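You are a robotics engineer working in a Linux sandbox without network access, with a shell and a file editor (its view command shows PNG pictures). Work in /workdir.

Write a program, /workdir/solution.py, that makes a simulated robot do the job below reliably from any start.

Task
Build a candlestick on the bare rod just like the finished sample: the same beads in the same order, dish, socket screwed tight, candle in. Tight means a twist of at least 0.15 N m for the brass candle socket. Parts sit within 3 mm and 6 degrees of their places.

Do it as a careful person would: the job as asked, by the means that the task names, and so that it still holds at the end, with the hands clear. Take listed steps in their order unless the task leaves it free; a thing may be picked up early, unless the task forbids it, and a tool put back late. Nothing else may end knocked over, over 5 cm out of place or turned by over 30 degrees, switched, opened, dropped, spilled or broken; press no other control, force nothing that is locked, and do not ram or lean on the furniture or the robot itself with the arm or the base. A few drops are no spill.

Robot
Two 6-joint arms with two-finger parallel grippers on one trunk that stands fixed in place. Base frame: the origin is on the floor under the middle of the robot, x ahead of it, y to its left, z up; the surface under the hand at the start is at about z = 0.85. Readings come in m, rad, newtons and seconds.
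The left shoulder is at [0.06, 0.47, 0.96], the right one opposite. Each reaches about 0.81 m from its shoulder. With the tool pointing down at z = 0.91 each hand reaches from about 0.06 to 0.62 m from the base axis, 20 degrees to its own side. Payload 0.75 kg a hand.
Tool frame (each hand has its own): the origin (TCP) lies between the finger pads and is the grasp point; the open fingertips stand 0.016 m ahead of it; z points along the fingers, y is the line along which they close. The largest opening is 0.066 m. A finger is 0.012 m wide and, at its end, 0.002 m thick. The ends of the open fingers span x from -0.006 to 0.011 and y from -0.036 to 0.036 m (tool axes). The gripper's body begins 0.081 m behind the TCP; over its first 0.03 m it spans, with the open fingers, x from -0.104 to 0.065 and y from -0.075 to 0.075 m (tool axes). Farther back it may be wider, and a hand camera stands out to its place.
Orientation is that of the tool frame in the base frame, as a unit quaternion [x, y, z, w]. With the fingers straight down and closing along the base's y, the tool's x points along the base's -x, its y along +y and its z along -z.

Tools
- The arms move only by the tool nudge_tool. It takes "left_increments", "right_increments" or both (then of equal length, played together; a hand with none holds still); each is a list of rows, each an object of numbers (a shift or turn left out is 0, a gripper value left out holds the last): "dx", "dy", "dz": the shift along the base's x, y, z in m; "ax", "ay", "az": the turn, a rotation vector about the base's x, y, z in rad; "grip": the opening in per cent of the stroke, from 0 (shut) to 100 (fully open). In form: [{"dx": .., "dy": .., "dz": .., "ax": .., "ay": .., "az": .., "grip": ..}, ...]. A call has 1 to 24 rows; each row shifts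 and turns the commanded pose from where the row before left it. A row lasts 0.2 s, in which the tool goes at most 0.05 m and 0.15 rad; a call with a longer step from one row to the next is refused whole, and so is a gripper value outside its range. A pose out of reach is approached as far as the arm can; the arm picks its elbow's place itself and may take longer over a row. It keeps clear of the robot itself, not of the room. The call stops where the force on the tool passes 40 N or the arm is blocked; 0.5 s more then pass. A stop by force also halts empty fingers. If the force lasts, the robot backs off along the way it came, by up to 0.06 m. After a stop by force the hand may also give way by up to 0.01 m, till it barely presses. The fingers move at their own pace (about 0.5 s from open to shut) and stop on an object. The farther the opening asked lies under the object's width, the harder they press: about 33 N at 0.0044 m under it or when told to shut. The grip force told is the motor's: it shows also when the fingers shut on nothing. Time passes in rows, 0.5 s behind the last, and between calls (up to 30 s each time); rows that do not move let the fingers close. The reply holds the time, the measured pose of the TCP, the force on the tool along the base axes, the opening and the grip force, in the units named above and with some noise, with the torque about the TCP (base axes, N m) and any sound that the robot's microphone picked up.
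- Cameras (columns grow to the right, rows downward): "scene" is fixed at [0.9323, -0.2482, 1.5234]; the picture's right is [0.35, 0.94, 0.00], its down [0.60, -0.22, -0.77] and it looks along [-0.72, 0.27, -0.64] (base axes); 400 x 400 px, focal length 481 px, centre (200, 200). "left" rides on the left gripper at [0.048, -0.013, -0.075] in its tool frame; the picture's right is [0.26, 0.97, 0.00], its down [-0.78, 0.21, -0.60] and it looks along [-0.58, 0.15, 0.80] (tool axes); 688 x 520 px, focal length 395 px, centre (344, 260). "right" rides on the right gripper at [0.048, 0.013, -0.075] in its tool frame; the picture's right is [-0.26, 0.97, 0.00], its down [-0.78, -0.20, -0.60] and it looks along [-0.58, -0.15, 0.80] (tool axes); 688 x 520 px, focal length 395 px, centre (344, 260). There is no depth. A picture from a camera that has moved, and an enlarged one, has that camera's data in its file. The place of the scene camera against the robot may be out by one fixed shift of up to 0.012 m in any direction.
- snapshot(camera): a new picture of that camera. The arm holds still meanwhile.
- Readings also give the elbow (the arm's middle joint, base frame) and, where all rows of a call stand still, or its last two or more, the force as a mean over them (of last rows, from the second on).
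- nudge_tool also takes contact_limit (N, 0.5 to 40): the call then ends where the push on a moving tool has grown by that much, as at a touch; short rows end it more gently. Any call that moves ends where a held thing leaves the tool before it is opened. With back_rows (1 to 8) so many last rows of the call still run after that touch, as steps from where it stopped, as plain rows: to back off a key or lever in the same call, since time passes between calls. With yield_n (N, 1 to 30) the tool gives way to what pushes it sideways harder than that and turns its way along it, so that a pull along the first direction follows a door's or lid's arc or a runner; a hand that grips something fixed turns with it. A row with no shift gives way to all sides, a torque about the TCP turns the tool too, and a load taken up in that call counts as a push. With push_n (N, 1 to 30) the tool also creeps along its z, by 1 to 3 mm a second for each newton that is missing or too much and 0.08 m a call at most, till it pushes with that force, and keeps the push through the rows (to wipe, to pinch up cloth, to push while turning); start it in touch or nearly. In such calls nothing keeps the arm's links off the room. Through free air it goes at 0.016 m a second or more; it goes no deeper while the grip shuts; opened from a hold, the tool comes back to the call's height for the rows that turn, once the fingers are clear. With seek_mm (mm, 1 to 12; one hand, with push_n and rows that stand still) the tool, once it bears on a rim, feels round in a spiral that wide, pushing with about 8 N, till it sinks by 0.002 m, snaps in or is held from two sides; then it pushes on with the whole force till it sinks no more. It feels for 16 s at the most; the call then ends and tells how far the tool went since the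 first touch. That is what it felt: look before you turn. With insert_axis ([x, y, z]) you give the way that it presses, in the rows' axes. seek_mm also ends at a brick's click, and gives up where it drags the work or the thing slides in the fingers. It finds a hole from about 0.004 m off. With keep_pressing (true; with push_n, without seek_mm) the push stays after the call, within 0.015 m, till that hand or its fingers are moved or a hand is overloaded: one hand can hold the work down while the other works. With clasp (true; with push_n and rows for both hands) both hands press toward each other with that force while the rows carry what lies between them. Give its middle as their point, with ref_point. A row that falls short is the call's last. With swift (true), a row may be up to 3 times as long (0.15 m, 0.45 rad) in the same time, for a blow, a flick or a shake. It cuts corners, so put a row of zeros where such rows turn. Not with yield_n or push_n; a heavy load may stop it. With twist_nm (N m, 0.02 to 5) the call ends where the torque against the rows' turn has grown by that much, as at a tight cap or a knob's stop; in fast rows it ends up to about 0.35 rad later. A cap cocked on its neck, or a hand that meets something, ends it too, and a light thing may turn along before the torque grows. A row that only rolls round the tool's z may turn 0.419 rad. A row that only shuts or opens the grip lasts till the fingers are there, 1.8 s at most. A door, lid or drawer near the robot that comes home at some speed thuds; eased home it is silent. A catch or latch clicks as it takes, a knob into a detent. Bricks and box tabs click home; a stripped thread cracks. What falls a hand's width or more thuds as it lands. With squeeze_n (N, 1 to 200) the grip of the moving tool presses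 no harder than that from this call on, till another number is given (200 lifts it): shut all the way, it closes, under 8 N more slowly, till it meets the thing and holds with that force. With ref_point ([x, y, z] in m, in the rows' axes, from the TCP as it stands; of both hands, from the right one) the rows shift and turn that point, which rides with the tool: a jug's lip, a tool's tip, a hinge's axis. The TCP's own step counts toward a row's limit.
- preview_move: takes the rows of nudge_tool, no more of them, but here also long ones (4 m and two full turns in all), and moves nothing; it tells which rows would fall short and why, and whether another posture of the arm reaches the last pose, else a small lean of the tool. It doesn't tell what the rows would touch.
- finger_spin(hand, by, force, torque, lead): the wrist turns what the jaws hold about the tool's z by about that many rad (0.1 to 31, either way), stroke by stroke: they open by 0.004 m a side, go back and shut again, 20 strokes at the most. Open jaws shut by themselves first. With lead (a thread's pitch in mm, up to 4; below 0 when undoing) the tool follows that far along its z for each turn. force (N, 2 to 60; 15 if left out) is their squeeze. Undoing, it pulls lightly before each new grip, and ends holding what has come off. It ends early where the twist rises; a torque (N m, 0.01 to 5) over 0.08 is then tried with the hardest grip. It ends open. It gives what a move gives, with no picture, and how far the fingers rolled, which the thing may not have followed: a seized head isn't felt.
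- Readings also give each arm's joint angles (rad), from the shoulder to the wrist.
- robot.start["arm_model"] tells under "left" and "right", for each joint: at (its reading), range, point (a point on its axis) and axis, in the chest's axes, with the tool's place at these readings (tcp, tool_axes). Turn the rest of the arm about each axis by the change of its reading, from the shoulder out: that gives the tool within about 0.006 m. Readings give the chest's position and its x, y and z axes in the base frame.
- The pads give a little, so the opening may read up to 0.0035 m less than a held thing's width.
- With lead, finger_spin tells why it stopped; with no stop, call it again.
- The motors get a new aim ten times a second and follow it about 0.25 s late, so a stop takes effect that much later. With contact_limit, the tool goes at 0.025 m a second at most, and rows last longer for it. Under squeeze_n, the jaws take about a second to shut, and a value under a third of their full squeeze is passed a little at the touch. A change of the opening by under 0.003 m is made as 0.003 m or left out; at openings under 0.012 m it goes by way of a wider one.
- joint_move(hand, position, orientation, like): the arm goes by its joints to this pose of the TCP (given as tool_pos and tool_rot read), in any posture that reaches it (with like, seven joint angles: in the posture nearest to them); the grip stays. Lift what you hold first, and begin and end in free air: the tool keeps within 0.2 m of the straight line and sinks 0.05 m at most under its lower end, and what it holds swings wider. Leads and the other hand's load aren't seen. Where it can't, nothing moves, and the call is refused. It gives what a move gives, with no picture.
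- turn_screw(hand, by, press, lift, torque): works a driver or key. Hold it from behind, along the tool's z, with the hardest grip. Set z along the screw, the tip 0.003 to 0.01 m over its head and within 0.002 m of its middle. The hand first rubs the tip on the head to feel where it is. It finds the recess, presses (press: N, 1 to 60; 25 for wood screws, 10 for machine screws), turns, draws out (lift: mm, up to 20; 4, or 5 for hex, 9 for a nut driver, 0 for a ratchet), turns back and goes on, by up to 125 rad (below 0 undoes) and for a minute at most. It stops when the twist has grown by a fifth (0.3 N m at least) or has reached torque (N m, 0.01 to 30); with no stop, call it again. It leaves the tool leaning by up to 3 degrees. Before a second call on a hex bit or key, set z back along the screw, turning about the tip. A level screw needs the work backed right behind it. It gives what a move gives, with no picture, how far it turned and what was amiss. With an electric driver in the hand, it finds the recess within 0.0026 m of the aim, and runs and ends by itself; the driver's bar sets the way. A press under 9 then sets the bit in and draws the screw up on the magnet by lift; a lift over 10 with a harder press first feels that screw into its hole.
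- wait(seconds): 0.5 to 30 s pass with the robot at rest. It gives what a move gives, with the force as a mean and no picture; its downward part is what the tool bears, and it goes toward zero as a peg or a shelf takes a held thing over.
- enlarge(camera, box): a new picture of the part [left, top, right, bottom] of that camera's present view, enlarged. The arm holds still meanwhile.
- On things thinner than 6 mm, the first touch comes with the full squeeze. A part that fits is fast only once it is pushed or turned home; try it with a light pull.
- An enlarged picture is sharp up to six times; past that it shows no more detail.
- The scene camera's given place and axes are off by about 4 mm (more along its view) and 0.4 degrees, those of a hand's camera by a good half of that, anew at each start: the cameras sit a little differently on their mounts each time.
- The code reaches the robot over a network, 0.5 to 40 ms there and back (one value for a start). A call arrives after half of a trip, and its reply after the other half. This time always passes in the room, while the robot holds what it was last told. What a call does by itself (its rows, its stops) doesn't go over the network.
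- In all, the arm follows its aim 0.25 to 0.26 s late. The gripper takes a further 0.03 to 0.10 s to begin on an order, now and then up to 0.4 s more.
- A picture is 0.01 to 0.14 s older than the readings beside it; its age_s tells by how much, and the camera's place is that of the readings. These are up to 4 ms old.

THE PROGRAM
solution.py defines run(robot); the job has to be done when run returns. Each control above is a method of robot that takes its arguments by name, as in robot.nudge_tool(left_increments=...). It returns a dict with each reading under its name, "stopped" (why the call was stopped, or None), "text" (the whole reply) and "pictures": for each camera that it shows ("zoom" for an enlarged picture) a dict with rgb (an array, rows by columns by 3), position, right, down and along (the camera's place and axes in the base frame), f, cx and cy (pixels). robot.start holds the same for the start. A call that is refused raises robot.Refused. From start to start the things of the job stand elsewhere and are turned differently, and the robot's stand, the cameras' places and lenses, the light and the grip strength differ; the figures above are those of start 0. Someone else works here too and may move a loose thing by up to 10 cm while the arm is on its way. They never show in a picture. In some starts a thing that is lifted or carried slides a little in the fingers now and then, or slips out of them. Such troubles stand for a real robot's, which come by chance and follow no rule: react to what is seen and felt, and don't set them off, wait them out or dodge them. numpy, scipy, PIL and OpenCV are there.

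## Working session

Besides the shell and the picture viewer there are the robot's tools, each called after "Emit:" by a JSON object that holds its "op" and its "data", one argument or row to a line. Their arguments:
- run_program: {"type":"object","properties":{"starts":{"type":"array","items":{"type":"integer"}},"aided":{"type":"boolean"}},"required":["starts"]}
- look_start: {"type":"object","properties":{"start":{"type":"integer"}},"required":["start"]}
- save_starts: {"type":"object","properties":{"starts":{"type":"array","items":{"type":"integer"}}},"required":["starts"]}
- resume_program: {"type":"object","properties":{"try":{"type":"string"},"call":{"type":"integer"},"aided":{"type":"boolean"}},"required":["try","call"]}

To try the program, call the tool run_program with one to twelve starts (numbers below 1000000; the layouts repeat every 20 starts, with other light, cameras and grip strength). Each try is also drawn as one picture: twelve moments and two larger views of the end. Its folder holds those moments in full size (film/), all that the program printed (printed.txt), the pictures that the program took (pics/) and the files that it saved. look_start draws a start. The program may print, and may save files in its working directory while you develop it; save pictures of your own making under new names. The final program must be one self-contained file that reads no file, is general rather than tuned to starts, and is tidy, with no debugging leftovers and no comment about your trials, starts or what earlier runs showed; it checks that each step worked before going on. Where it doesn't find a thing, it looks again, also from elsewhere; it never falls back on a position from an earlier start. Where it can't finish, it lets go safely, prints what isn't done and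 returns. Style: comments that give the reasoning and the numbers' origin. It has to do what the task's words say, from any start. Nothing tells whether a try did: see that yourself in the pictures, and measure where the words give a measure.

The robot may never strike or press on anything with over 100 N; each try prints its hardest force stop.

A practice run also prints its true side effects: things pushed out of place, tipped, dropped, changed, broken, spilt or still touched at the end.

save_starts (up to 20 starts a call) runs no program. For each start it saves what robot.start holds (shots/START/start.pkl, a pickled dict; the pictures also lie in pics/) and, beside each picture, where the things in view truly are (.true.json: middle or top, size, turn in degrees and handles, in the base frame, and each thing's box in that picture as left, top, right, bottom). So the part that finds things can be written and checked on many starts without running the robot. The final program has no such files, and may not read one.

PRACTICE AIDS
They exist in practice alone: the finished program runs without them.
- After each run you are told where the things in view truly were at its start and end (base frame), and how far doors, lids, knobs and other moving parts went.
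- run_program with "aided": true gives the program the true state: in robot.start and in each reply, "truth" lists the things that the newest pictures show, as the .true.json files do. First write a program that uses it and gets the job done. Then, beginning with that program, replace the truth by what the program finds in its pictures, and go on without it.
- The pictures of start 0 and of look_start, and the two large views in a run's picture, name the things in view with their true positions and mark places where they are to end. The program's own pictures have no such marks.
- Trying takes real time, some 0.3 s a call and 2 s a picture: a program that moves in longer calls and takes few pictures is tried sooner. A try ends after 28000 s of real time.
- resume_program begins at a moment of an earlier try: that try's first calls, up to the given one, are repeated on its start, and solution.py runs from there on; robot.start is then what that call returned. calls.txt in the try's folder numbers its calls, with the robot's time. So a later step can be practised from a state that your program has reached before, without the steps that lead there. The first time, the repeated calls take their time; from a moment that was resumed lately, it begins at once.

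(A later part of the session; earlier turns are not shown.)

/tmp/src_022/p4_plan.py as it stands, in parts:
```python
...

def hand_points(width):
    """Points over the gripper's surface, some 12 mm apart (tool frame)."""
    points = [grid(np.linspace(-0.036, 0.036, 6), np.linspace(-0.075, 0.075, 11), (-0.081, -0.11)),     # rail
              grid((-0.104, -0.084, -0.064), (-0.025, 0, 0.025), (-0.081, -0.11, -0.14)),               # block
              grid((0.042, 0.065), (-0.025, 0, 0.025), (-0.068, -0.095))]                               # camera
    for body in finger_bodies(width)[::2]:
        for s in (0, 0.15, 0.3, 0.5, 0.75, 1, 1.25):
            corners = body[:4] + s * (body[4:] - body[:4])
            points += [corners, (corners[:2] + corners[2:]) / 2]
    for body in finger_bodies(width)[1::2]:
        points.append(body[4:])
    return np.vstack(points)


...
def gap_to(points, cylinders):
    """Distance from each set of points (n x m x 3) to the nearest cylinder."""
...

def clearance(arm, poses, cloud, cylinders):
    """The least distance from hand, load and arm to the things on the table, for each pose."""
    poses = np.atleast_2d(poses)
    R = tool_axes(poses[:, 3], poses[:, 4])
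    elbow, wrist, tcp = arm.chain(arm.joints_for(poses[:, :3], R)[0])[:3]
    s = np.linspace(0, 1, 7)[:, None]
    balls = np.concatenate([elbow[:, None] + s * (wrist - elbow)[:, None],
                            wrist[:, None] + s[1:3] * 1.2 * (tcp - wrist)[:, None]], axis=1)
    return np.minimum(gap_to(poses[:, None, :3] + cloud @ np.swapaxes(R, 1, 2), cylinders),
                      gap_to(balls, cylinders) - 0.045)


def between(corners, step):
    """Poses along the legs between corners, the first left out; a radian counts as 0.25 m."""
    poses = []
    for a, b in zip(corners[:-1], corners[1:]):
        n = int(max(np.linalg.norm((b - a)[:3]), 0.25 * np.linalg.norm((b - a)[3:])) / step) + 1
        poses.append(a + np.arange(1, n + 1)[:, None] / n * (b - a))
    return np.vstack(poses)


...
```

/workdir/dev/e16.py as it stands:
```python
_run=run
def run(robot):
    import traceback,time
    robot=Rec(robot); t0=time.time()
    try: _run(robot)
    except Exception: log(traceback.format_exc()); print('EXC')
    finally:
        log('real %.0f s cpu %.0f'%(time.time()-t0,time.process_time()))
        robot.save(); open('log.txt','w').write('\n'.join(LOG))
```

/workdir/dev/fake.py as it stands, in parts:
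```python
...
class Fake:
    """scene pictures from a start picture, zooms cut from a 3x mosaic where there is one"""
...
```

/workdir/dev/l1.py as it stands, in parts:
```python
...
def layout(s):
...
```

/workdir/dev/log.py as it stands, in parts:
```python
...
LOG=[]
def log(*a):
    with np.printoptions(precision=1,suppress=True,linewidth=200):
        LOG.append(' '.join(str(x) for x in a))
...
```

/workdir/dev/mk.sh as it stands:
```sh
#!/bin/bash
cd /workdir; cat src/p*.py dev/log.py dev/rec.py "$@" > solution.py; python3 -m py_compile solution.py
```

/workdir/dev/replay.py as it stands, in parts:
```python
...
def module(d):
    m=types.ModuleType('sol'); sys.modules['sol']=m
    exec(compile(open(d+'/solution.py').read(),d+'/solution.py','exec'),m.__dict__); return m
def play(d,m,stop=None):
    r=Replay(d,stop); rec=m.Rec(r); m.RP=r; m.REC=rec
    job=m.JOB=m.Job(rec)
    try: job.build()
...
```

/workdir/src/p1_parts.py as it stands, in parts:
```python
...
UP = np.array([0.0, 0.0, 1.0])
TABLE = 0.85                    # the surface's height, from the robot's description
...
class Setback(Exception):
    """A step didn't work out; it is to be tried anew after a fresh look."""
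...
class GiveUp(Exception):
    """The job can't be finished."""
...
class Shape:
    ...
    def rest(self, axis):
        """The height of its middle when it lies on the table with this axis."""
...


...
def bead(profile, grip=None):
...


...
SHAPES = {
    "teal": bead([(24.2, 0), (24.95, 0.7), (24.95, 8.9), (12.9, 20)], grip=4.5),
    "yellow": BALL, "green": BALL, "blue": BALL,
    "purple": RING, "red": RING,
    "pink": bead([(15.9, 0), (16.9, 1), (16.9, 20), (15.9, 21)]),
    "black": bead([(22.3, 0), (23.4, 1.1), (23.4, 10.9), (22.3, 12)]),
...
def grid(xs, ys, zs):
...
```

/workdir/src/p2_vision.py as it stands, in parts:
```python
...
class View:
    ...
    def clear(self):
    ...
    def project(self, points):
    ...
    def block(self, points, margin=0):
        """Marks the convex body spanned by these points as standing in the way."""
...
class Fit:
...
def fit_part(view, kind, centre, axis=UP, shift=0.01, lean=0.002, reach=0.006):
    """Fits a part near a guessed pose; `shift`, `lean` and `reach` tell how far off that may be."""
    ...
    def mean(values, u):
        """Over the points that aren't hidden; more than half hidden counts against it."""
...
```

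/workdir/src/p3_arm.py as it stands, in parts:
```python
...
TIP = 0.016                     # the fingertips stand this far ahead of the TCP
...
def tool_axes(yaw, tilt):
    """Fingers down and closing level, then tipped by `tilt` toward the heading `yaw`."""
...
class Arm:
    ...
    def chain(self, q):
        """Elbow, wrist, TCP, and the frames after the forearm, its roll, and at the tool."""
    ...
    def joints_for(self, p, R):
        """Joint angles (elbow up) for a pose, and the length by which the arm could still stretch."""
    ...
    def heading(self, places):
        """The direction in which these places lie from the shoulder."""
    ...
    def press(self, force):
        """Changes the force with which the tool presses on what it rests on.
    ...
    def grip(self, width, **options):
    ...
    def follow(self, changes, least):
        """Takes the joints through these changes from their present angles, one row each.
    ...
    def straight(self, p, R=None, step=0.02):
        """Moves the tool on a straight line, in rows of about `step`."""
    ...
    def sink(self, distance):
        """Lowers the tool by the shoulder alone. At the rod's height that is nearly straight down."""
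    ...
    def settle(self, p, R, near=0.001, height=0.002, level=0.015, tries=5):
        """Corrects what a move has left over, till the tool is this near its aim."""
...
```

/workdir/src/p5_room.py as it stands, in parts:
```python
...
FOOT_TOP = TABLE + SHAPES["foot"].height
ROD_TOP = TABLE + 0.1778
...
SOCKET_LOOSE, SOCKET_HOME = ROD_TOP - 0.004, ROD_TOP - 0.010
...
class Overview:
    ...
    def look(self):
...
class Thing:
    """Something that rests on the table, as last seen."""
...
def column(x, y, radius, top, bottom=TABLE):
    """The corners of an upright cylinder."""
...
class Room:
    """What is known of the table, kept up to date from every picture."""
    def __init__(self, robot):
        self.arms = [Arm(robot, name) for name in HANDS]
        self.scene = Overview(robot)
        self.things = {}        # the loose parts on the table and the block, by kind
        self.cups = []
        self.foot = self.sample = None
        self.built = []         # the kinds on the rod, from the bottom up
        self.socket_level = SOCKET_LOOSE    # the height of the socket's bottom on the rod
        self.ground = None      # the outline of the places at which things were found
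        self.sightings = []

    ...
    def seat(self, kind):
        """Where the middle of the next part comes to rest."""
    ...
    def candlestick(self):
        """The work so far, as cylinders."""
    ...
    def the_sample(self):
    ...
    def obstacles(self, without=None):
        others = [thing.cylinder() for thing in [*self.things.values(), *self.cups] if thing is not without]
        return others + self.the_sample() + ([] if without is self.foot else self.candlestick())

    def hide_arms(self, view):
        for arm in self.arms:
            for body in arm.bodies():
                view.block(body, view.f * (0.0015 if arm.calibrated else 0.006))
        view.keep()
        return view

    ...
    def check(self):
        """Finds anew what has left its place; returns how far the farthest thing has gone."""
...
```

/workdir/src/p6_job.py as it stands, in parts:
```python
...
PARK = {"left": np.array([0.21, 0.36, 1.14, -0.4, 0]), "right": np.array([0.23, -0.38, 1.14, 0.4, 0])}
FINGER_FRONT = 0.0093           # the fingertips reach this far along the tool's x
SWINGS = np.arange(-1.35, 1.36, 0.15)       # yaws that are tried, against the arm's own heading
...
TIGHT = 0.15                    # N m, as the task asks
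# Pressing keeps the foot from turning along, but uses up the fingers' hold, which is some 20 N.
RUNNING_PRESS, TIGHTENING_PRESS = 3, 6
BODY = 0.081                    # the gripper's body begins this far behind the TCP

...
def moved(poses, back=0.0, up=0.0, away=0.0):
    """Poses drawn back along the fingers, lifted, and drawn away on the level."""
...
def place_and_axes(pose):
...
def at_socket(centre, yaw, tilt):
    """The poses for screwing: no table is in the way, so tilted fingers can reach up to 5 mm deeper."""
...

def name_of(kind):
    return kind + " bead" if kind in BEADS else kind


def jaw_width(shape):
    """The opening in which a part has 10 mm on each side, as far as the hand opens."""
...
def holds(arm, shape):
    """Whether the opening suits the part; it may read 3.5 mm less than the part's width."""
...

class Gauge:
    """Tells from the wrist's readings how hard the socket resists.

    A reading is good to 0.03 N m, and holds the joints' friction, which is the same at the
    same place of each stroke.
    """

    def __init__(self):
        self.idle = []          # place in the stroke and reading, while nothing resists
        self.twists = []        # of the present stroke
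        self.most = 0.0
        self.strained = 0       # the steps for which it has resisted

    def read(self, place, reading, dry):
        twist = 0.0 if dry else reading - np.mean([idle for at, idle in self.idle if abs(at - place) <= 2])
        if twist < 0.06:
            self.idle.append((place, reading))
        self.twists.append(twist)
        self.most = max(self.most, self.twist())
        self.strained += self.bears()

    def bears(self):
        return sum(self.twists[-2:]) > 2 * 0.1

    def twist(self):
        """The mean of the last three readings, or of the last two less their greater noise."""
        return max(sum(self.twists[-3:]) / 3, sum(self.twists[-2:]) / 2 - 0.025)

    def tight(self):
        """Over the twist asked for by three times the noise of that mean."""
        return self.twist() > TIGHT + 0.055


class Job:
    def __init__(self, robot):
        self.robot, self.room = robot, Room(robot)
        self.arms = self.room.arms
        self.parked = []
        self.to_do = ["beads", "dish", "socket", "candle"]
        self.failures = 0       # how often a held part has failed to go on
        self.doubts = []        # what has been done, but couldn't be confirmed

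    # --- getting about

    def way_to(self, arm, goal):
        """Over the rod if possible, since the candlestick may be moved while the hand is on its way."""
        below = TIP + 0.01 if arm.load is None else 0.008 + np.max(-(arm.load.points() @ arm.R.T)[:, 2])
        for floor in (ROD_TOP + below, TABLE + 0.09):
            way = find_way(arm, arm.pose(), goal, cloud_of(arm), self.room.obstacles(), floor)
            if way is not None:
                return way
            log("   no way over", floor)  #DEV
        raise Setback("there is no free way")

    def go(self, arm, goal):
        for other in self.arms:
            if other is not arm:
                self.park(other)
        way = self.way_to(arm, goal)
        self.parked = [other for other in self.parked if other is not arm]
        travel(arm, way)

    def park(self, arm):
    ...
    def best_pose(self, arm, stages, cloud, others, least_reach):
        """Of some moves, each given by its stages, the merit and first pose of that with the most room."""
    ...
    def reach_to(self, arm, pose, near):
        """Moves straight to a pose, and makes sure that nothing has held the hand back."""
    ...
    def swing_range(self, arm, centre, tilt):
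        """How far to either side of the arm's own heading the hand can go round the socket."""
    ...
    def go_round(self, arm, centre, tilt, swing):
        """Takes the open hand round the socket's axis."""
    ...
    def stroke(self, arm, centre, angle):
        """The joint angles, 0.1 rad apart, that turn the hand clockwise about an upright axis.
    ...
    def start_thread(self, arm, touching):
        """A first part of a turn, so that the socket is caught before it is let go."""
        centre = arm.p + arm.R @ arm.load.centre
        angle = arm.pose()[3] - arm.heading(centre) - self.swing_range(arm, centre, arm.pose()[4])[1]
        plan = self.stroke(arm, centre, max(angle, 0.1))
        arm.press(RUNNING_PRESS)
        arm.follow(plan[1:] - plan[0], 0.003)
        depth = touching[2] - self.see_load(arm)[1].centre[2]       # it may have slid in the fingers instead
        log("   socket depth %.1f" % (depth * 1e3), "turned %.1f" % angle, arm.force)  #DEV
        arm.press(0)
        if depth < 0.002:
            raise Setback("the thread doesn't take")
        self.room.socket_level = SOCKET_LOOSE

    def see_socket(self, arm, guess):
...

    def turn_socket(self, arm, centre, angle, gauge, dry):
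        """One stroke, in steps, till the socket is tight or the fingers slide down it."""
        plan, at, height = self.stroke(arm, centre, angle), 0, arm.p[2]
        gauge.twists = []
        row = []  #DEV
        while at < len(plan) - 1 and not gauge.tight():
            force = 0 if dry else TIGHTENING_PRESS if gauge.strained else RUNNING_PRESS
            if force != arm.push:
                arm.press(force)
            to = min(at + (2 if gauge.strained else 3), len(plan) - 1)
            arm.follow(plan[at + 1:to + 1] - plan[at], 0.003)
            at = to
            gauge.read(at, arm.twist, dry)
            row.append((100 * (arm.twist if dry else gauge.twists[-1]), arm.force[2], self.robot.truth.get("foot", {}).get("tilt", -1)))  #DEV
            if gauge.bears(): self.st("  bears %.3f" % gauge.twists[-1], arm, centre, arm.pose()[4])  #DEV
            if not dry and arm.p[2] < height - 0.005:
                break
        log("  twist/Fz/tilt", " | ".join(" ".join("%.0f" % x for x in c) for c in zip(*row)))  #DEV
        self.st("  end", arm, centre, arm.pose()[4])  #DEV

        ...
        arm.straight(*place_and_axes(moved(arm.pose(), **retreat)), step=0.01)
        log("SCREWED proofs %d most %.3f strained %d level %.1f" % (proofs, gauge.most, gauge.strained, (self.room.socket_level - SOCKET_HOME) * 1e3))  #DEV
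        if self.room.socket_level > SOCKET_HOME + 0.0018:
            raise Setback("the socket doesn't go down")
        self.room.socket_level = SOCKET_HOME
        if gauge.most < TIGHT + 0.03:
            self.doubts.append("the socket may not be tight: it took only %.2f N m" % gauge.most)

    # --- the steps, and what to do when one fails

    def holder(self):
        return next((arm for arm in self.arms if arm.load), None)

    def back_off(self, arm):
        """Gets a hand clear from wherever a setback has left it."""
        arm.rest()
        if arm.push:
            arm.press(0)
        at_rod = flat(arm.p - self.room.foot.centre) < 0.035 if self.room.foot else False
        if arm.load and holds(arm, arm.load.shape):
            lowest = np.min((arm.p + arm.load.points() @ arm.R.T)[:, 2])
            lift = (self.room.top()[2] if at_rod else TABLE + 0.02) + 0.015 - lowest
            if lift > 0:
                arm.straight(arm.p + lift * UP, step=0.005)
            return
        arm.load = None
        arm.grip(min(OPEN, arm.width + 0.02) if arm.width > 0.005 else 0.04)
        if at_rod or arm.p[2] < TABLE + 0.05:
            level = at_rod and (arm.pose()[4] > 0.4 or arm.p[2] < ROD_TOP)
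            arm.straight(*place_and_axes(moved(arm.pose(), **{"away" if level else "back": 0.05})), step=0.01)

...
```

```bash
cd /workdir; cp -r src /tmp/src_023; python3 - <<'E'
s=open('src/p6_job.py').read()
def rep(a,b,n=1):
    global s
    assert s.count(a)==n,(a,s.count(a))
    s=s.replace(a,b)
rep('''# Pressing keeps the foot from turning along, but uses up the fingers' hold, which is some 20 N.
RUNNING_PRESS, TIGHTENING_PRESS = 3, 6
''','''# The foot turns along at about that twist, so one hand holds it down. The other presses just enough
# to follow the thread, since that uses up its fingers' hold (15 to 25 N); alone it has to press more.
FOOT_PRESS, THREAD_PRESS, LONE_PRESS = 12, 2.5, 4.5
FOOT_JAWS = 0.03                # two fingertips this far apart keep the foot from spinning about them
''')
rep('''def name_of(kind):''','''def on_foot(centre, yaws):
    """The poses in which the fingertips rest on the foot, midway between its rim and the lowest bead.

    At a tilt of 0.95 the gripper's body passes the dish, and its camera the table, by over 20 mm.
    """
    tilts = np.full(len(yaws), 0.95)
    tips = np.c_[centre[0] - 0.04 * np.cos(yaws), centre[1] - 0.04 * np.sin(yaws), 0 * yaws + TABLE + 0.019]
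    return np.c_[tips - tool_axes(yaws, tilts) @ [FINGER_FRONT, 0, TIP], yaws, tilts]


def name_of(kind):''')
a=s.index('class Gauge:'); b=s.index('class Job:')
s=s[:a]+'''class Gauge:
    """Tells from the wrist's readings how hard the socket resists.

    They hold the joints' friction, which is the same at the same place of each stroke.
    """

    NOISE = 0.028               # N m, the scatter of readings while nothing resists

    def __init__(self):
        self.readings = []      # of the present stroke: the place in it, and the reading
        self.idle = []          # the same, from strokes in which nothing resisted

    def twist(self):
        """The twist that is sure: the mean of the latest readings, less three times its noise."""
        if not self.idle:
            return 0
        twists = [reading - np.mean([idle for at, idle in self.idle if abs(at - place) <= 3])
                  for place, reading in self.readings[::-1]]
        n = np.arange(1, len(twists) + 1)
        self.twists = twists[::-1]  #DEV
        return np.max(np.cumsum(twists) / n - 3 * self.NOISE / np.sqrt(n), initial=0)

    def bears(self):
        return self.twist() > 0.02

    def tight(self):
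        return self.twist() > TIGHT + 0.01


'''+s[b:]
rep('''        for other in self.arms:
            if other is not arm:
                self.park(other)
        way''','''        if self.other(arm) is not self.room.steadier:
            self.park(self.other(arm))
        way''')
rep('''    # --- getting about

''','''    # --- getting about

    def other(self, arm):
        return self.arms[1 - self.arms.index(arm)]

''')
rep("arm.press(RUNNING_PRESS)\n        arm.follow","arm.press(THREAD_PRESS)\n        arm.follow")
a=s.index('    def turn_socket('); b=s.index('    # --- the steps, and what to do')
s=s[:a]+'''    def turn_socket(self, arm, centre, angle, gauge, press):
        """One stroke, in steps, till the socket is tight; tells whether it has resisted.

        Fingers that slip round it also slide down it.
        """
        plan, at, lowest = self.stroke(arm, centre, angle), 0, arm.p[2] - 0.004
        gauge.readings = []
        row = []  #DEV
        if press:
            arm.press(press)
        while at < len(plan) - 1 and not gauge.tight() and (arm.p[2] > lowest or not press):
            to = min(at + (2 if gauge.bears() else 3), len(plan) - 1)
            arm.follow(plan[at + 1:to + 1] - plan[at], 0.003)
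            at = to
            gauge.readings.append((at, arm.twist))
            gauge.twist(); row.append((100 * (gauge.twists[-1] if press else arm.twist), arm.force[2], self.robot.truth.get("foot", {}).get("tilt", -1)))  #DEV
            if gauge.bears(): self.st("  bears %.3f sure %.3f" % (gauge.twists[-1], gauge.twist()), arm, centre, arm.pose()[4])  #DEV
        log("  twist/Fz/tilt", " | ".join(" ".join("%.0f" % x for x in c) for c in zip(*row)))  #DEV
        self.st("  end", arm, centre, arm.pose()[4])  #DEV
        if press and (gauge.bears() or arm.p[2] <= lowest):
            return True
        gauge.idle += gauge.readings
        return False

    def steady(self, arm):
        """Has a hand hold the foot down, if it can get at it."""
        room = self.room
        poses = on_foot(room.foot.centre, arm.heading(room.foot.centre) + SWINGS)
        stages = [moved(poses, back=back) for back in (0, 0.03, 0.06)]
        merit, pose = self.best_pose(arm, stages, hand_points(FOOT_JAWS), room.obstacles(without=room.foot), 0.006)
        log("steady", arm.name, "merit %.2f swing %.2f" % (merit, pose[3] - arm.heading(pose)))  #DEV
        if merit == -np.inf:
            return
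        self.go(arm, moved(pose, back=0.06))
        arm.grip(FOOT_JAWS)
        if room.check() > 0.008:
            raise Setback("things have been moved")
        view = arm.look(); view.block(column(*room.foot.centre[:2], 0.025, ROD_TOP, FOOT_TOP)); fit = fit_part(view, "foot", room.foot.centre, UP, 0.004, 0.01, 0.006); log("   foot sup %.2f seen %.2f" % (fit.support, fit.seen), (fit.centre - room.foot.centre) * 1e3, arm.q * 100)  #DEV
        for back in (0.02, 0):
            self.reach_to(arm, moved(pose, back=back, up=0.005), 0.002)
        arm.sink(arm.p[2] - pose[2] + 0.001)
        log("   touch", (arm.p - pose[:3]) * 1e3, arm.force)  #DEV
        arm.press(FOOT_PRESS)
        log("   pressed", (arm.p - pose[:3]) * 1e3, arm.force); self.st("   ", arm, room.seat("socket"), 0)  #DEV
        if np.linalg.norm(arm.p - pose[:3]) > 0.009:    # beside the foot they would sink by 19 mm
            raise Setback("the fingers missed the foot")
        room.steadier = arm

    def screwing_posture(self, arms):
        """The arm and tilt that give the longest stroke, and its ends. An upright hand turns most truly."""
        postures = [(arm, tilt, self.swing_range(arm, self.room.seat("socket"), tilt))
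                    for arm in arms for tilt in np.arange(0, 0.8, 0.15)]
        return max(postures, key=lambda posture: np.ptp(posture[2]) - 1.5 * posture[1])

    def screw(self):
        """Runs the socket down stroke by stroke, till it has resisted hard enough in two of them."""
        room, shape = self.room, SHAPES["socket"]
        arm = self.screwing_posture(self.arms)[0]
        self.steady(self.other(arm))
        _, tilt, (first, last) = self.screwing_posture([arm])
        log("screw", arm.name, "tilt %.2f" % tilt, "%.1f %.1f" % (first, last))  #DEV
        if first - last < 0.4:
            raise GiveUp("no hand can turn the socket")
        centre, retreat = room.seat("socket"), {"away": 0.04} if tilt > 0.4 else {"back": 0.04}
        self.go(arm, moved(at_socket(centre, arm.heading(centre), tilt), **retreat))
        arm.grip(jaw_width(shape))
        centre = self.see_socket(arm, centre)
        self.reach_to(arm, at_socket(centre, arm.heading(centre), tilt), 0.002)

        gauge, proofs, most, strained = Gauge(), 0, 0, 0
        self.go_round(arm, centre, tilt, first)
        self.turn_socket(arm, centre, first - last, gauge, 0)   # open fingers show the joints' own friction
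        for _ in range(int(55 / (first - last))):               # six turns are 38 rad; the rest is for slip
            self.go_round(arm, centre, tilt, first)
            centre = self.see_socket(arm, centre)
            arm.settle(*place_and_axes(at_socket(centre, arm.heading(centre) + first, tilt)), near=0.001, height=0.0015)
            arm.grip(0, squeeze_n=200)
            if not holds(arm, shape):
                raise Setback("the fingers missed the socket")
            in_hand = arm.R.T @ (centre - arm.p)
            resisted = self.turn_socket(arm, centre, first - last, gauge, THREAD_PRESS if room.steadier else LONE_PRESS)
            centre = np.r_[(arm.p + arm.R @ in_hand)[:2], centre[2]]
            arm.press(0)
            arm.grip(jaw_width(shape))
            proofs, most, strained = proofs + gauge.tight(), max(most, gauge.twist()), (strained + first - last) * resisted
            # Even a soft seat is tight within 4 rad; beyond twice that, the fingers are only slipping.
            if proofs == 2 or strained > 8:
                break
        self.see_socket(arm, centre)
        arm.straight(*place_and_axes(moved(arm.pose(), **retreat)), step=0.01)
        if room.steadier:
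            log("   steadier", room.steadier.p * 1e3, room.steadier.force)  #DEV
            self.back_off(room.steadier)
        log("SCREWED proofs %d most %.3f strained %d level %.1f" % (proofs, most, strained, (room.socket_level - SOCKET_HOME) * 1e3))  #DEV
        if room.socket_level > SOCKET_HOME + 0.0018:
            raise Setback("the socket doesn't go down")
        room.socket_level = SOCKET_HOME
        if most < TIGHT:
            self.doubts.append("the socket may not be tight: only %.2f N m are sure" % most)

'''+s[b:]
rep('''        """Gets a hand clear from wherever a setback has left it."""
        arm.rest()
''','''        """Gets a hand clear from wherever it has been left."""
        if arm is self.room.steadier:           # the other hand is above it, and goes first
            self.park(self.other(arm))
            self.room.steadier = None
        arm.rest()
''')
rep('''        for arm in self.arms:
            for _ in range(3 * (arm not in self.parked)):''','''        for arm in sorted(self.arms, key=lambda arm: arm is self.room.steadier):
            for _ in range(3 * (arm not in self.parked)):''')
open('src/p6_job.py','w').write(s)

s=open('src/p5_room.py').read()
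rep('''        self.ground = None ''','''        self.steadier = None    # the arm that holds the foot down
        self.ground = None ''')
rep('''        return others + self.the_sample() + ([] if without is self.foot else self.candlestick())
''','''        others += self.the_sample() + (skyline(self.steadier) if self.steadier else [])
        return others + ([] if without is self.foot else self.candlestick())
''')
open('src/p5_room.py','w').write(s)

s=open('src/p4_plan.py').read()
rep('''def clearance(arm, poses, cloud, cylinders):
    """The least distance from hand, load and arm to the things on the table, for each pose."""
    poses = np.atleast_2d(poses)
    R = tool_axes(poses[:, 3], poses[:, 4])
    elbow, wrist, tcp = arm.chain(arm.joints_for(poses[:, :3], R)[0])[:3]
    s = np.linspace(0, 1, 7)[:, None]
    balls = np.concatenate([elbow[:, None] + s * (wrist - elbow)[:, None],
                            wrist[:, None] + s[1:3] * 1.2 * (tcp - wrist)[:, None]], axis=1)
    return np.minimum(gap_to(poses[:, None, :3] + cloud @ np.swapaxes(R, 1, 2), cylinders),
                      gap_to(balls, cylinders) - 0.045)
''','''def link_balls(arm, q):
    """The middles of the balls that cover forearm and wrist, for each set of joint angles."""
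    elbow, wrist, tcp = (point[:, None] for point in arm.chain(q)[:3])
    s = np.linspace(0, 1, 7)[:, None]
    return np.concatenate([elbow + s * (wrist - elbow), wrist + s[1:3] * 1.2 * (tcp - wrist)], axis=1)


def clearance(arm, poses, cloud, cylinders):
    """The least distance from hand, load and arm to the things on the table, for each pose."""
    poses = np.atleast_2d(poses)
    R = tool_axes(poses[:, 3], poses[:, 4])
    return np.minimum(gap_to(poses[:, None, :3] + cloud @ np.swapaxes(R, 1, 2), cylinders),
                      gap_to(link_balls(arm, arm.joints_for(poses[:, :3], R)[0]), cylinders) - LINK_RADIUS)


def skyline(arm):
    """The upper side of an arm with a tilted hand, as cylinders for the other arm to keep clear of."""
    points = hand_points(arm.width)
    return ([(x, y, 0.008, z) for x, y, z in arm.p + points[points[:, 0] < -0.03] @ arm.R.T]
            + [(x, y, LINK_RADIUS, z + LINK_RADIUS) for x, y, z in link_balls(arm, arm.q[None])[0]])
''')
rep('''def hand_points(width):''','''LINK_RADIUS = 0.045


def hand_points(width):''')
open('src/p4_plan.py','w').write(s)
E
cat > dev/p2.py <<'E'
exec(open('/workdir/dev/fake.py').read())
exec(open('/workdir/dev/l1.py').read().split('if __name__')[0])
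def setp(arm,p,w):
    arm.p,arm.R=place_and_axes(p); arm.width=w; arm.q=arm.joints_for(arm.p,arm.R)[0]
for s in range(20):
    T,cups=layout(s); job=Job(Fake(s)); room=job.room; t0=time.time(); LOG.clear()
    for k,t in T.items():
        c=np.array(t['centre'])
        if k in('foot','sample'): setattr(room,k,Thing('foot',np.r_[c[:2],TABLE+.012]))
        elif k in('candle','blue','red','block'): room.things[k]=Thing(k,c)
    room.cups=[Thing('cup',c['centre']) for c in cups]
    room.built=['teal','yellow','purple','pink','black','orange','green','dish','socket']
    arm,t,r=job.screwing_posture(job.arms); o=job.other(arm)
    poses = on_foot(room.foot.centre, o.heading(room.foot.centre) + SWINGS)
    stages = [moved(poses, back=back) for back in (0, 0.03, 0.06)]
    merit, pose = job.best_pose(o, stages, hand_points(FOOT_JAWS), room.obstacles(without=room.foot), 0.006)
    setp(o,PARK[o.name],.066); w=job.way_to(o,moved(pose,back=.06))
    setp(o,pose,.03); room.steadier=o
    _,t2,r2=job.screwing_posture([arm]); c=room.seat('socket')
    setp(arm,PARK[arm.name],.05); w2=job.way_to(arm,moved(at_socket(c,arm.heading(c),t2),**({"away": 0.04} if t2 > 0.4 else {"back": 0.04})))
    setp(arm,moved(at_socket(c,arm.heading(c)+r2[1],t2),**({"away": 0.04} if t2 > 0.4 else {"back": 0.04})),.05); w3=job.way_to(arm,PARK[arm.name])
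    room.steadier=None; setp(o,moved(pose,back=.05),.05); w4=job.way_to(o,PARK[o.name])
    print(s,arm.name,'%.2f'%t,np.array(r),'-> %.2f'%t2,np.array(r2),'steady %.2f swing %.2f'%(merit,pose[3]-o.heading(pose)),o.q,len(w),len(w2),len(w3),len(w4),LOG,'%.1fs'%(time.time()-t0))
E
python3 dev/p2.py
```

```text
0 left 0.30 [ 1.2 -1.2] -> 0.30 [ 1.2 -1.2] steady 1.37 swing -0.65 [ 1.41  0.55  1.71 -1.34  0.76  1.96] 3 2 2 3 [] 0.2s
1 left 0.00 [ 1.4 -1.4] -> 0.00 [ 1.4 -1.4] steady 1.37 swing -0.65 [ 1.44  0.63  1.57 -1.29  0.75  1.87] 3 2 3 3 [] 0.3s
2 left 0.30 [ 1.4 -1.4] -> 0.30 [ 1.4 -1.4] steady 1.37 swing -0.65 [ 1.4   0.58  1.65 -1.32  0.76  1.92] 3 2 3 3 [] 0.3s
3 right 0.45 [ 1.1 -1.1] -> 0.45 [ 1.1 -1.1] steady 1.37 swing 0.64 [-1.25  0.8   1.26  1.16  0.76 -1.66] 3 3 4 3 [] 0.3s
4 right 0.00 [ 1.4 -1.4] -> 0.00 [ 1.4 -1.4] steady 1.37 swing 0.65 [-1.47  0.53  1.74  1.35  0.76 -1.98] 3 2 3 3 [] 0.2s
5 right 0.60 [ 1.1 -1.1] -> 0.60 [ 1.1 -1.1] steady 1.37 swing 0.65 [-1.31  0.59  1.63  1.31  0.76 -1.91] 3 3 4 3 [] 0.2s
6 left 0.60 [ 1.3 -1.3] -> 0.60 [ 1.3 -1.3] steady 1.37 swing -0.64 [ 1.26  0.8   1.25 -1.16  0.76  1.66] 3 3 3 3 [] 0.2s
7 right 0.60 [ 1.3 -1.3] -> 0.60 [ 1.3 -1.3] steady 1.37 swing 0.65 [-1.31  0.67  1.5   1.26  0.75 -1.82] 3 3 4 3 [] 0.3s
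8 right 0.60 [ 1.2 -1.2] -> 0.60 [ 1.2 -1.2] steady 1.37 swing 0.65 [-1.31  0.64  1.55  1.28  0.75 -1.86] 3 3 4 3 [] 0.4s
9 left 0.00 [ 1.4 -1.4] -> 0.00 [ 1.4 -1.4] steady 1.37 swing 0.65 [ 0.83  0.66  1.51  1.27  0.75 -1.83] 3 2 3 3 [] 0.3s
10 left 0.15 [ 1.4 -1.4] -> 0.15 [ 1.4 -1.4] steady 1.37 swing -0.65 [ 1.47  0.52  1.75 -1.35  0.76  1.98] 3 2 3 3 [] 0.3s
11 left 0.00 [ 1.4 -1.4] -> 0.00 [ 1.4 -1.4] steady 1.37 swing -0.65 [ 1.39  0.65  1.53 -1.28  0.75  1.84] 3 2 3 3 [] 0.2s
12 right 0.30 [ 1.3 -1.3] -> 0.30 [ 1.3 -1.3] steady 1.37 swing 0.65 [-1.43  0.53  1.73  1.34  0.76 -1.97] 3 2 3 3 [] 0.2s
13 right 0.00 [ 1.4 -1.4] -> 0.00 [ 1.4 -1.4] steady 1.37 swing 0.65 [-1.47  0.61  1.61  1.3   0.76 -1.89] 3 2 3 3 [] 0.2s
14 left 0.00 [ 1.4 -1.4] -> 0.00 [ 1.4 -1.4] steady 1.37 swing 0.64 [ 0.73  0.72  1.41  1.23  0.75 -1.76] 3 2 3 3 [] 0.2s
15 right 0.15 [ 1.4 -1.4] -> 0.15 [ 1.4 -1.4] steady 1.37 swing 0.65 [-1.42  0.57  1.67  1.32  0.76 -1.93] 3 2 3 3 [] 0.2s
16 right 0.45 [ 1.2 -1.2] -> 0.45 [ 1.2 -1.2] steady 1.37 swing 0.65 [-1.36  0.59  1.64  1.32  0.76 -1.91] 3 3 4 3 [] 0.2s
17 left 0.00 [ 1.4 -1.4] -> 0.00 [ 1.4 -1.4] steady 1.37 swing -0.64 [ 1.37  0.74  1.38 -1.21  0.76  1.74] 3 2 3 3 [] 0.2s
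18 right 0.60 [ 1.2 -1.2] -> 0.60 [ 1.2 -1.2] steady 1.37 swing 0.65 [-1.32  0.6   1.62  1.31  0.76 -1.9 ] 3 3 4 3 [] 0.5s
19 right 0.30 [ 1.4 -1.4] -> 0.30 [ 1.4 -1.4] steady 1.37 swing 0.65 [-1.41  0.56  1.68  1.33  0.76 -1.94] 3 2 3 3 [] 0.2s
```

```bash
cd /workdir; python3 - <<'E'
s=open('src/p4_plan.py').read()
s=s.replace('''    return ([(x, y, 0.008, z) for x, y, z in''','''    return ([(x, y, 0.015, z + 0.012) for x, y, z in''')
open('src/p4_plan.py','w').write(s)
E
python3 dev/p2.py | cut -c1-70; dev/mk.sh dev/e16.py
```

```text
0 left 0.30 [ 1.2 -1.2] -> 0.00 [ 0. -0.] steady 1.37 swing -0.65 [ 1.
1 left 0.00 [ 1.4 -1.4] -> 0.00 [ 0. -0.] steady 1.37 swing -0.65 [ 1.
2 left 0.30 [ 1.4 -1.4] -> 0.00 [ 0. -0.] steady 1.37 swing -0.65 [ 1.
3 right 0.45 [ 1.1 -1.1] -> 0.00 [ 0. -0.] steady 1.37 swing 0.64 [-1.
4 right 0.00 [ 1.4 -1.4] -> 0.00 [ 0. -0.] steady 1.37 swing 0.65 [-1.
5 right 0.60 [ 1.1 -1.1] -> 0.00 [ 0. -0.] steady 1.37 swing 0.65 [-1.
6 left 0.60 [ 1.3 -1.3] -> 0.00 [ 0. -0.] steady 1.37 swing -0.64 [ 1.
7 right 0.60 [ 1.3 -1.3] -> 0.00 [ 0. -0.] steady 1.37 swing 0.65 [-1.
8 right 0.60 [ 1.2 -1.2] -> 0.00 [ 0. -0.] steady 1.37 swing 0.65 [-1.
9 left 0.00 [ 1.4 -1.4] -> 0.00 [ 0.4 -1.1] steady 1.37 swing 0.65 [ 0
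10 left 0.15 [ 1.4 -1.4] -> 0.00 [ 0. -0.] steady 1.37 swing -0.65 [ 1
11 left 0.00 [ 1.4 -1.4] -> 0.00 [ 0. -0.] steady 1.37 swing -0.65 [ 1
12 right 0.30 [ 1.3 -1.3] -> 0.00 [ 0. -0.] steady 1.37 swing 0.65 [-1
13 right 0.00 [ 1.4 -1.4] -> 0.00 [ 0. -0.] steady 1.37 swing 0.65 [-1
14 left 0.00 [ 1.4 -1.4] -> 0.00 [ 0.1 -1.4] steady 1.37 swing 0.64 [ 
15 right 0.15 [ 1.4 -1.4] -> 0.00 [ 0. -0.] steady 1.37 swing 0.65 [-1
16 right 0.45 [ 1.2 -1.2] -> 0.00 [ 0. -0.] steady 1.37 swing 0.65 [-1
17 left 0.00 [ 1.4 -1.4] -> 0.00 [ 0. -0.] steady 1.37 swing -0.64 [ 1
18 right 0.60 [ 1.2 -1.2] -> 0.00 [ 0. -0.] steady 1.37 swing 0.65 [-1
19 right 0.30 [ 1.4 -1.4] -> 0.00 [ 0. -0.] steady 1.37 swing 0.65 [-1
```

```bash
cd /workdir; python3 - <<'E'
s=open('src/p4_plan.py').read()
a=s.index('def skyline'); b=s.index('def between')
s=s[:a]+'''def skyline(arm):
    """The upper side of an arm with a tilted hand, as cylinders for the other arm to keep clear of."""
    points = hand_points(arm.width)
    points = points[points[:, 0] < -0.03]
    points[points[:, 2] < -0.1, 0] -= 0.02      # the body may be wider farther back
    return ([(x, y, 0.008, z) for x, y, z in arm.p + points @ arm.R.T]
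            + [(x, y, LINK_RADIUS, z + LINK_RADIUS) for x, y, z in link_balls(arm, arm.q[None])[0]])


'''+s[b:]
open('src/p4_plan.py','w').write(s)
E
python3 dev/p2.py | cut -c1-70; dev/mk.sh dev/e16.py
```

```text
0 left 0.30 [ 1.2 -1.2] -> 0.30 [ 0.  -1.2] steady 1.37 swing -0.65 [ 
1 left 0.00 [ 1.4 -1.4] -> 0.00 [ 1.4 -1.4] steady 1.37 swing -0.65 [ 
2 left 0.30 [ 1.4 -1.4] -> 0.15 [ 0.1 -1.2] steady 1.37 swing -0.65 [ 
3 right 0.45 [ 1.1 -1.1] -> 0.00 [ 0. -0.] steady 1.37 swing 0.64 [-1.
4 right 0.00 [ 1.4 -1.4] -> 0.00 [ 1.4 -1.4] steady 1.37 swing 0.65 [-
5 right 0.60 [ 1.1 -1.1] -> 0.00 [ 0. -0.] steady 1.37 swing 0.65 [-1.
6 left 0.60 [ 1.3 -1.3] -> 0.00 [ 0. -0.] steady 1.37 swing -0.64 [ 1.
7 right 0.60 [ 1.3 -1.3] -> 0.00 [ 0. -0.] steady 1.37 swing 0.65 [-1.
8 right 0.60 [ 1.2 -1.2] -> 0.00 [ 0. -0.] steady 1.37 swing 0.65 [-1.
9 left 0.00 [ 1.4 -1.4] -> 0.00 [ 1.4 -1.4] steady 1.37 swing 0.65 [ 0
10 left 0.15 [ 1.4 -1.4] -> 0.15 [ 0.2 -1.4] steady 1.37 swing -0.65 [
11 left 0.00 [ 1.4 -1.4] -> 0.00 [ 1.4 -1.4] steady 1.37 swing -0.65 [
12 right 0.30 [ 1.3 -1.3] -> 0.15 [ 1.1 -0.1] steady 1.37 swing 0.65 [
13 right 0.00 [ 1.4 -1.4] -> 0.00 [ 1.4 -1.4] steady 1.37 swing 0.65 [
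14 left 0.00 [ 1.4 -1.4] -> 0.00 [ 1.4 -1.4] steady 1.37 swing 0.64 [ 
15 right 0.15 [ 1.4 -1.4] -> 0.15 [ 1.4 -0.1] steady 1.37 swing 0.65 [
16 right 0.45 [ 1.2 -1.2] -> 0.30 [ 1. -0.] steady 1.37 swing 0.65 [-1
17 left 0.00 [ 1.4 -1.4] -> 0.00 [ 1.4 -1.4] steady 1.37 swing -0.64 [
18 right 0.60 [ 1.2 -1.2] -> 0.00 [ 0. -0.] steady 1.37 swing 0.65 [-1
19 right 0.30 [ 1.4 -1.4] -> 0.15 [ 1.2 -0.1] steady 1.37 swing 0.65 [
```

```bash
cd /workdir; cat dev/replay.py | head -50; ls runs/023_start18; ls runs/023_start18/film; ls runs/023_start18/pics | wc -l
```

```text
"""Replays a recorded try through the solution.py saved with it."""
import sys,glob,json,pickle,os,types,copy
import numpy as np,cv2
np.set_printoptions(precision=1,suppress=True,linewidth=220)
class End(BaseException): pass
class Replay:
    class Refused(Exception): pass
    def __init__(s,d,stop=None):
        s.d=d; D=pickle.load(open(d+'/log.pkl','rb')); s.L=D['log']; s.start=D['start']; s.i=0; s.stop=stop
        fs=sorted(glob.glob(d+'/pics/*.png'),key=lambda f:int(os.path.basename(f).split('_')[0]))
        s.fs=[f for f in fs if int(os.path.basename(f).split('_')[0])>0]; s.k=0; s.file=None
    def __getattr__(s,name):
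        def g(**k):
            if s.i>=len(s.L) or s.i==s.stop: raise End()
            r=dict(s.L[s.i]); s.i+=1
            if r['call']!=name: print('DIVERGED',s.i,r['call'],name); raise End()
            if name in('snapshot','enlarge'):
                r['pictures']={}
                for c,p in r['pics'].items():
                    s.file=s.fs[s.k]; s.k+=1; assert s.file.endswith(c+'.png'),(s.file,c,s.i)
                    r['pictures'][c]=dict(p,rgb=cv2.imread(s.file)[...,::-1].copy())
            return r
        return g
def module(d):
    m=types.ModuleType('sol'); sys.modules['sol']=m
    exec(compile(open(d+'/solution.py').read(),d+'/solution.py','exec'),m.__dict__); return m
def play(d,m,stop=None):
    r=Replay(d,stop); rec=m.Rec(r); m.RP=r; m.REC=rec
    job=m.JOB=m.Job(rec)
    try: job.build()
    except End: pass
    except Exception as e: print('EXC',repr(e))
    return job
if __name__=='__main__':
    d='/workdir/runs/'+sys.argv[1]; m=module(d); play(d,m)
    old=open(d+'/log.txt').read().split('\n'); n=0
    for a,b in zip(m.LOG,old):
        if a!=b: print(a);print(b);break
        n+=1
    print(n,len(old),m.RP.i,len(m.RP.L))
calls.txt
film
film.png
log.pkl
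log.txt
pics
printed.txt
solution.py
00_0s.png
01_79s.png
02_132s.png
03_265s.png
04_357s.png
05_448s.png
06_545s.png
07_788s.png
08_921s.png
09_1029s.png
10_1202s.png
11_1300s.png
332
```

View /workdir/runs/023_start18/film.png

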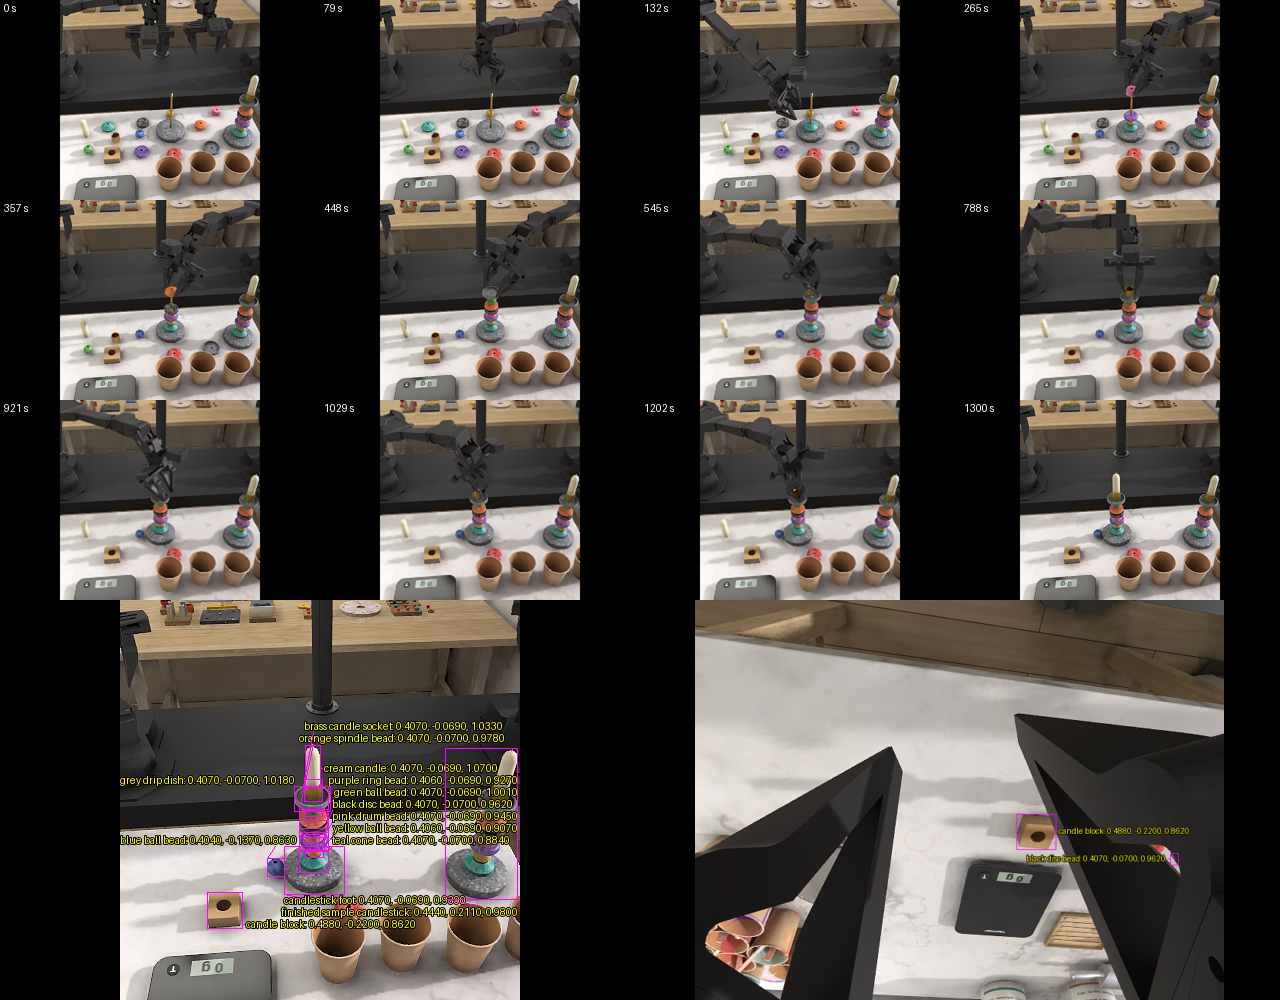

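```bash
cd /workdir; cat > dev/g1.py <<'E'
exec(open('/workdir/dev/replay.py').read().split("if __name__")[0])
d='/workdir/runs/'+sys.argv[1]; m=module(d); ims=[]
old=m.Room.overview
def ov(self):
    v=old(self); img=cv2.imread(m.RP.file)
    for a in self.arms:
        if a not in m.JOB.parked and a.calibrated:
            K=4; big=cv2.resize(np.clip((img/255.)**.55*255,0,255).astype(np.uint8),None,fx=K,fy=K,interpolation=cv2.INTER_CUBIC)
            for box,col in((m.grid((-.104,-.064),(-.025,.025),(-.081,-.14)),(0,0,255)),(m.grid((-.036,.036),(-.075,.075),(-.081,-.11)),(0,255,0)),(m.grid((.042,.065),(-.025,.025),(-.068,-.095)),(255,0,0))):
                u=(v.project(a.p+box@a.R.T)+.5)*K
                for i in range(8):
                    for j in(1,2,4):
                        if i^j>i: cv2.line(big,tuple(u[i].astype(int)),tuple(u[i^j].astype(int)),col,1,cv2.LINE_AA)
            c=((v.project(a.p-.09*a.R[:,2])+.5)*K).astype(int); big=cv2.copyMakeBorder(big,400,400,400,400,0)
            ims.append(big[c[1]+200:c[1]+600,c[0]+200:c[0]+600])
    return v
m.Room.overview=ov
play(d,m)
ims=ims[::max(1,len(ims)//12)][:12]
cv2.imwrite('/workdir/dev/m.png',np.vstack([np.hstack(ims[i:i+4]) for i in range(0,12,4)]))
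E
python3 dev/g1.py 023_start12
```

```text
(no output)
```

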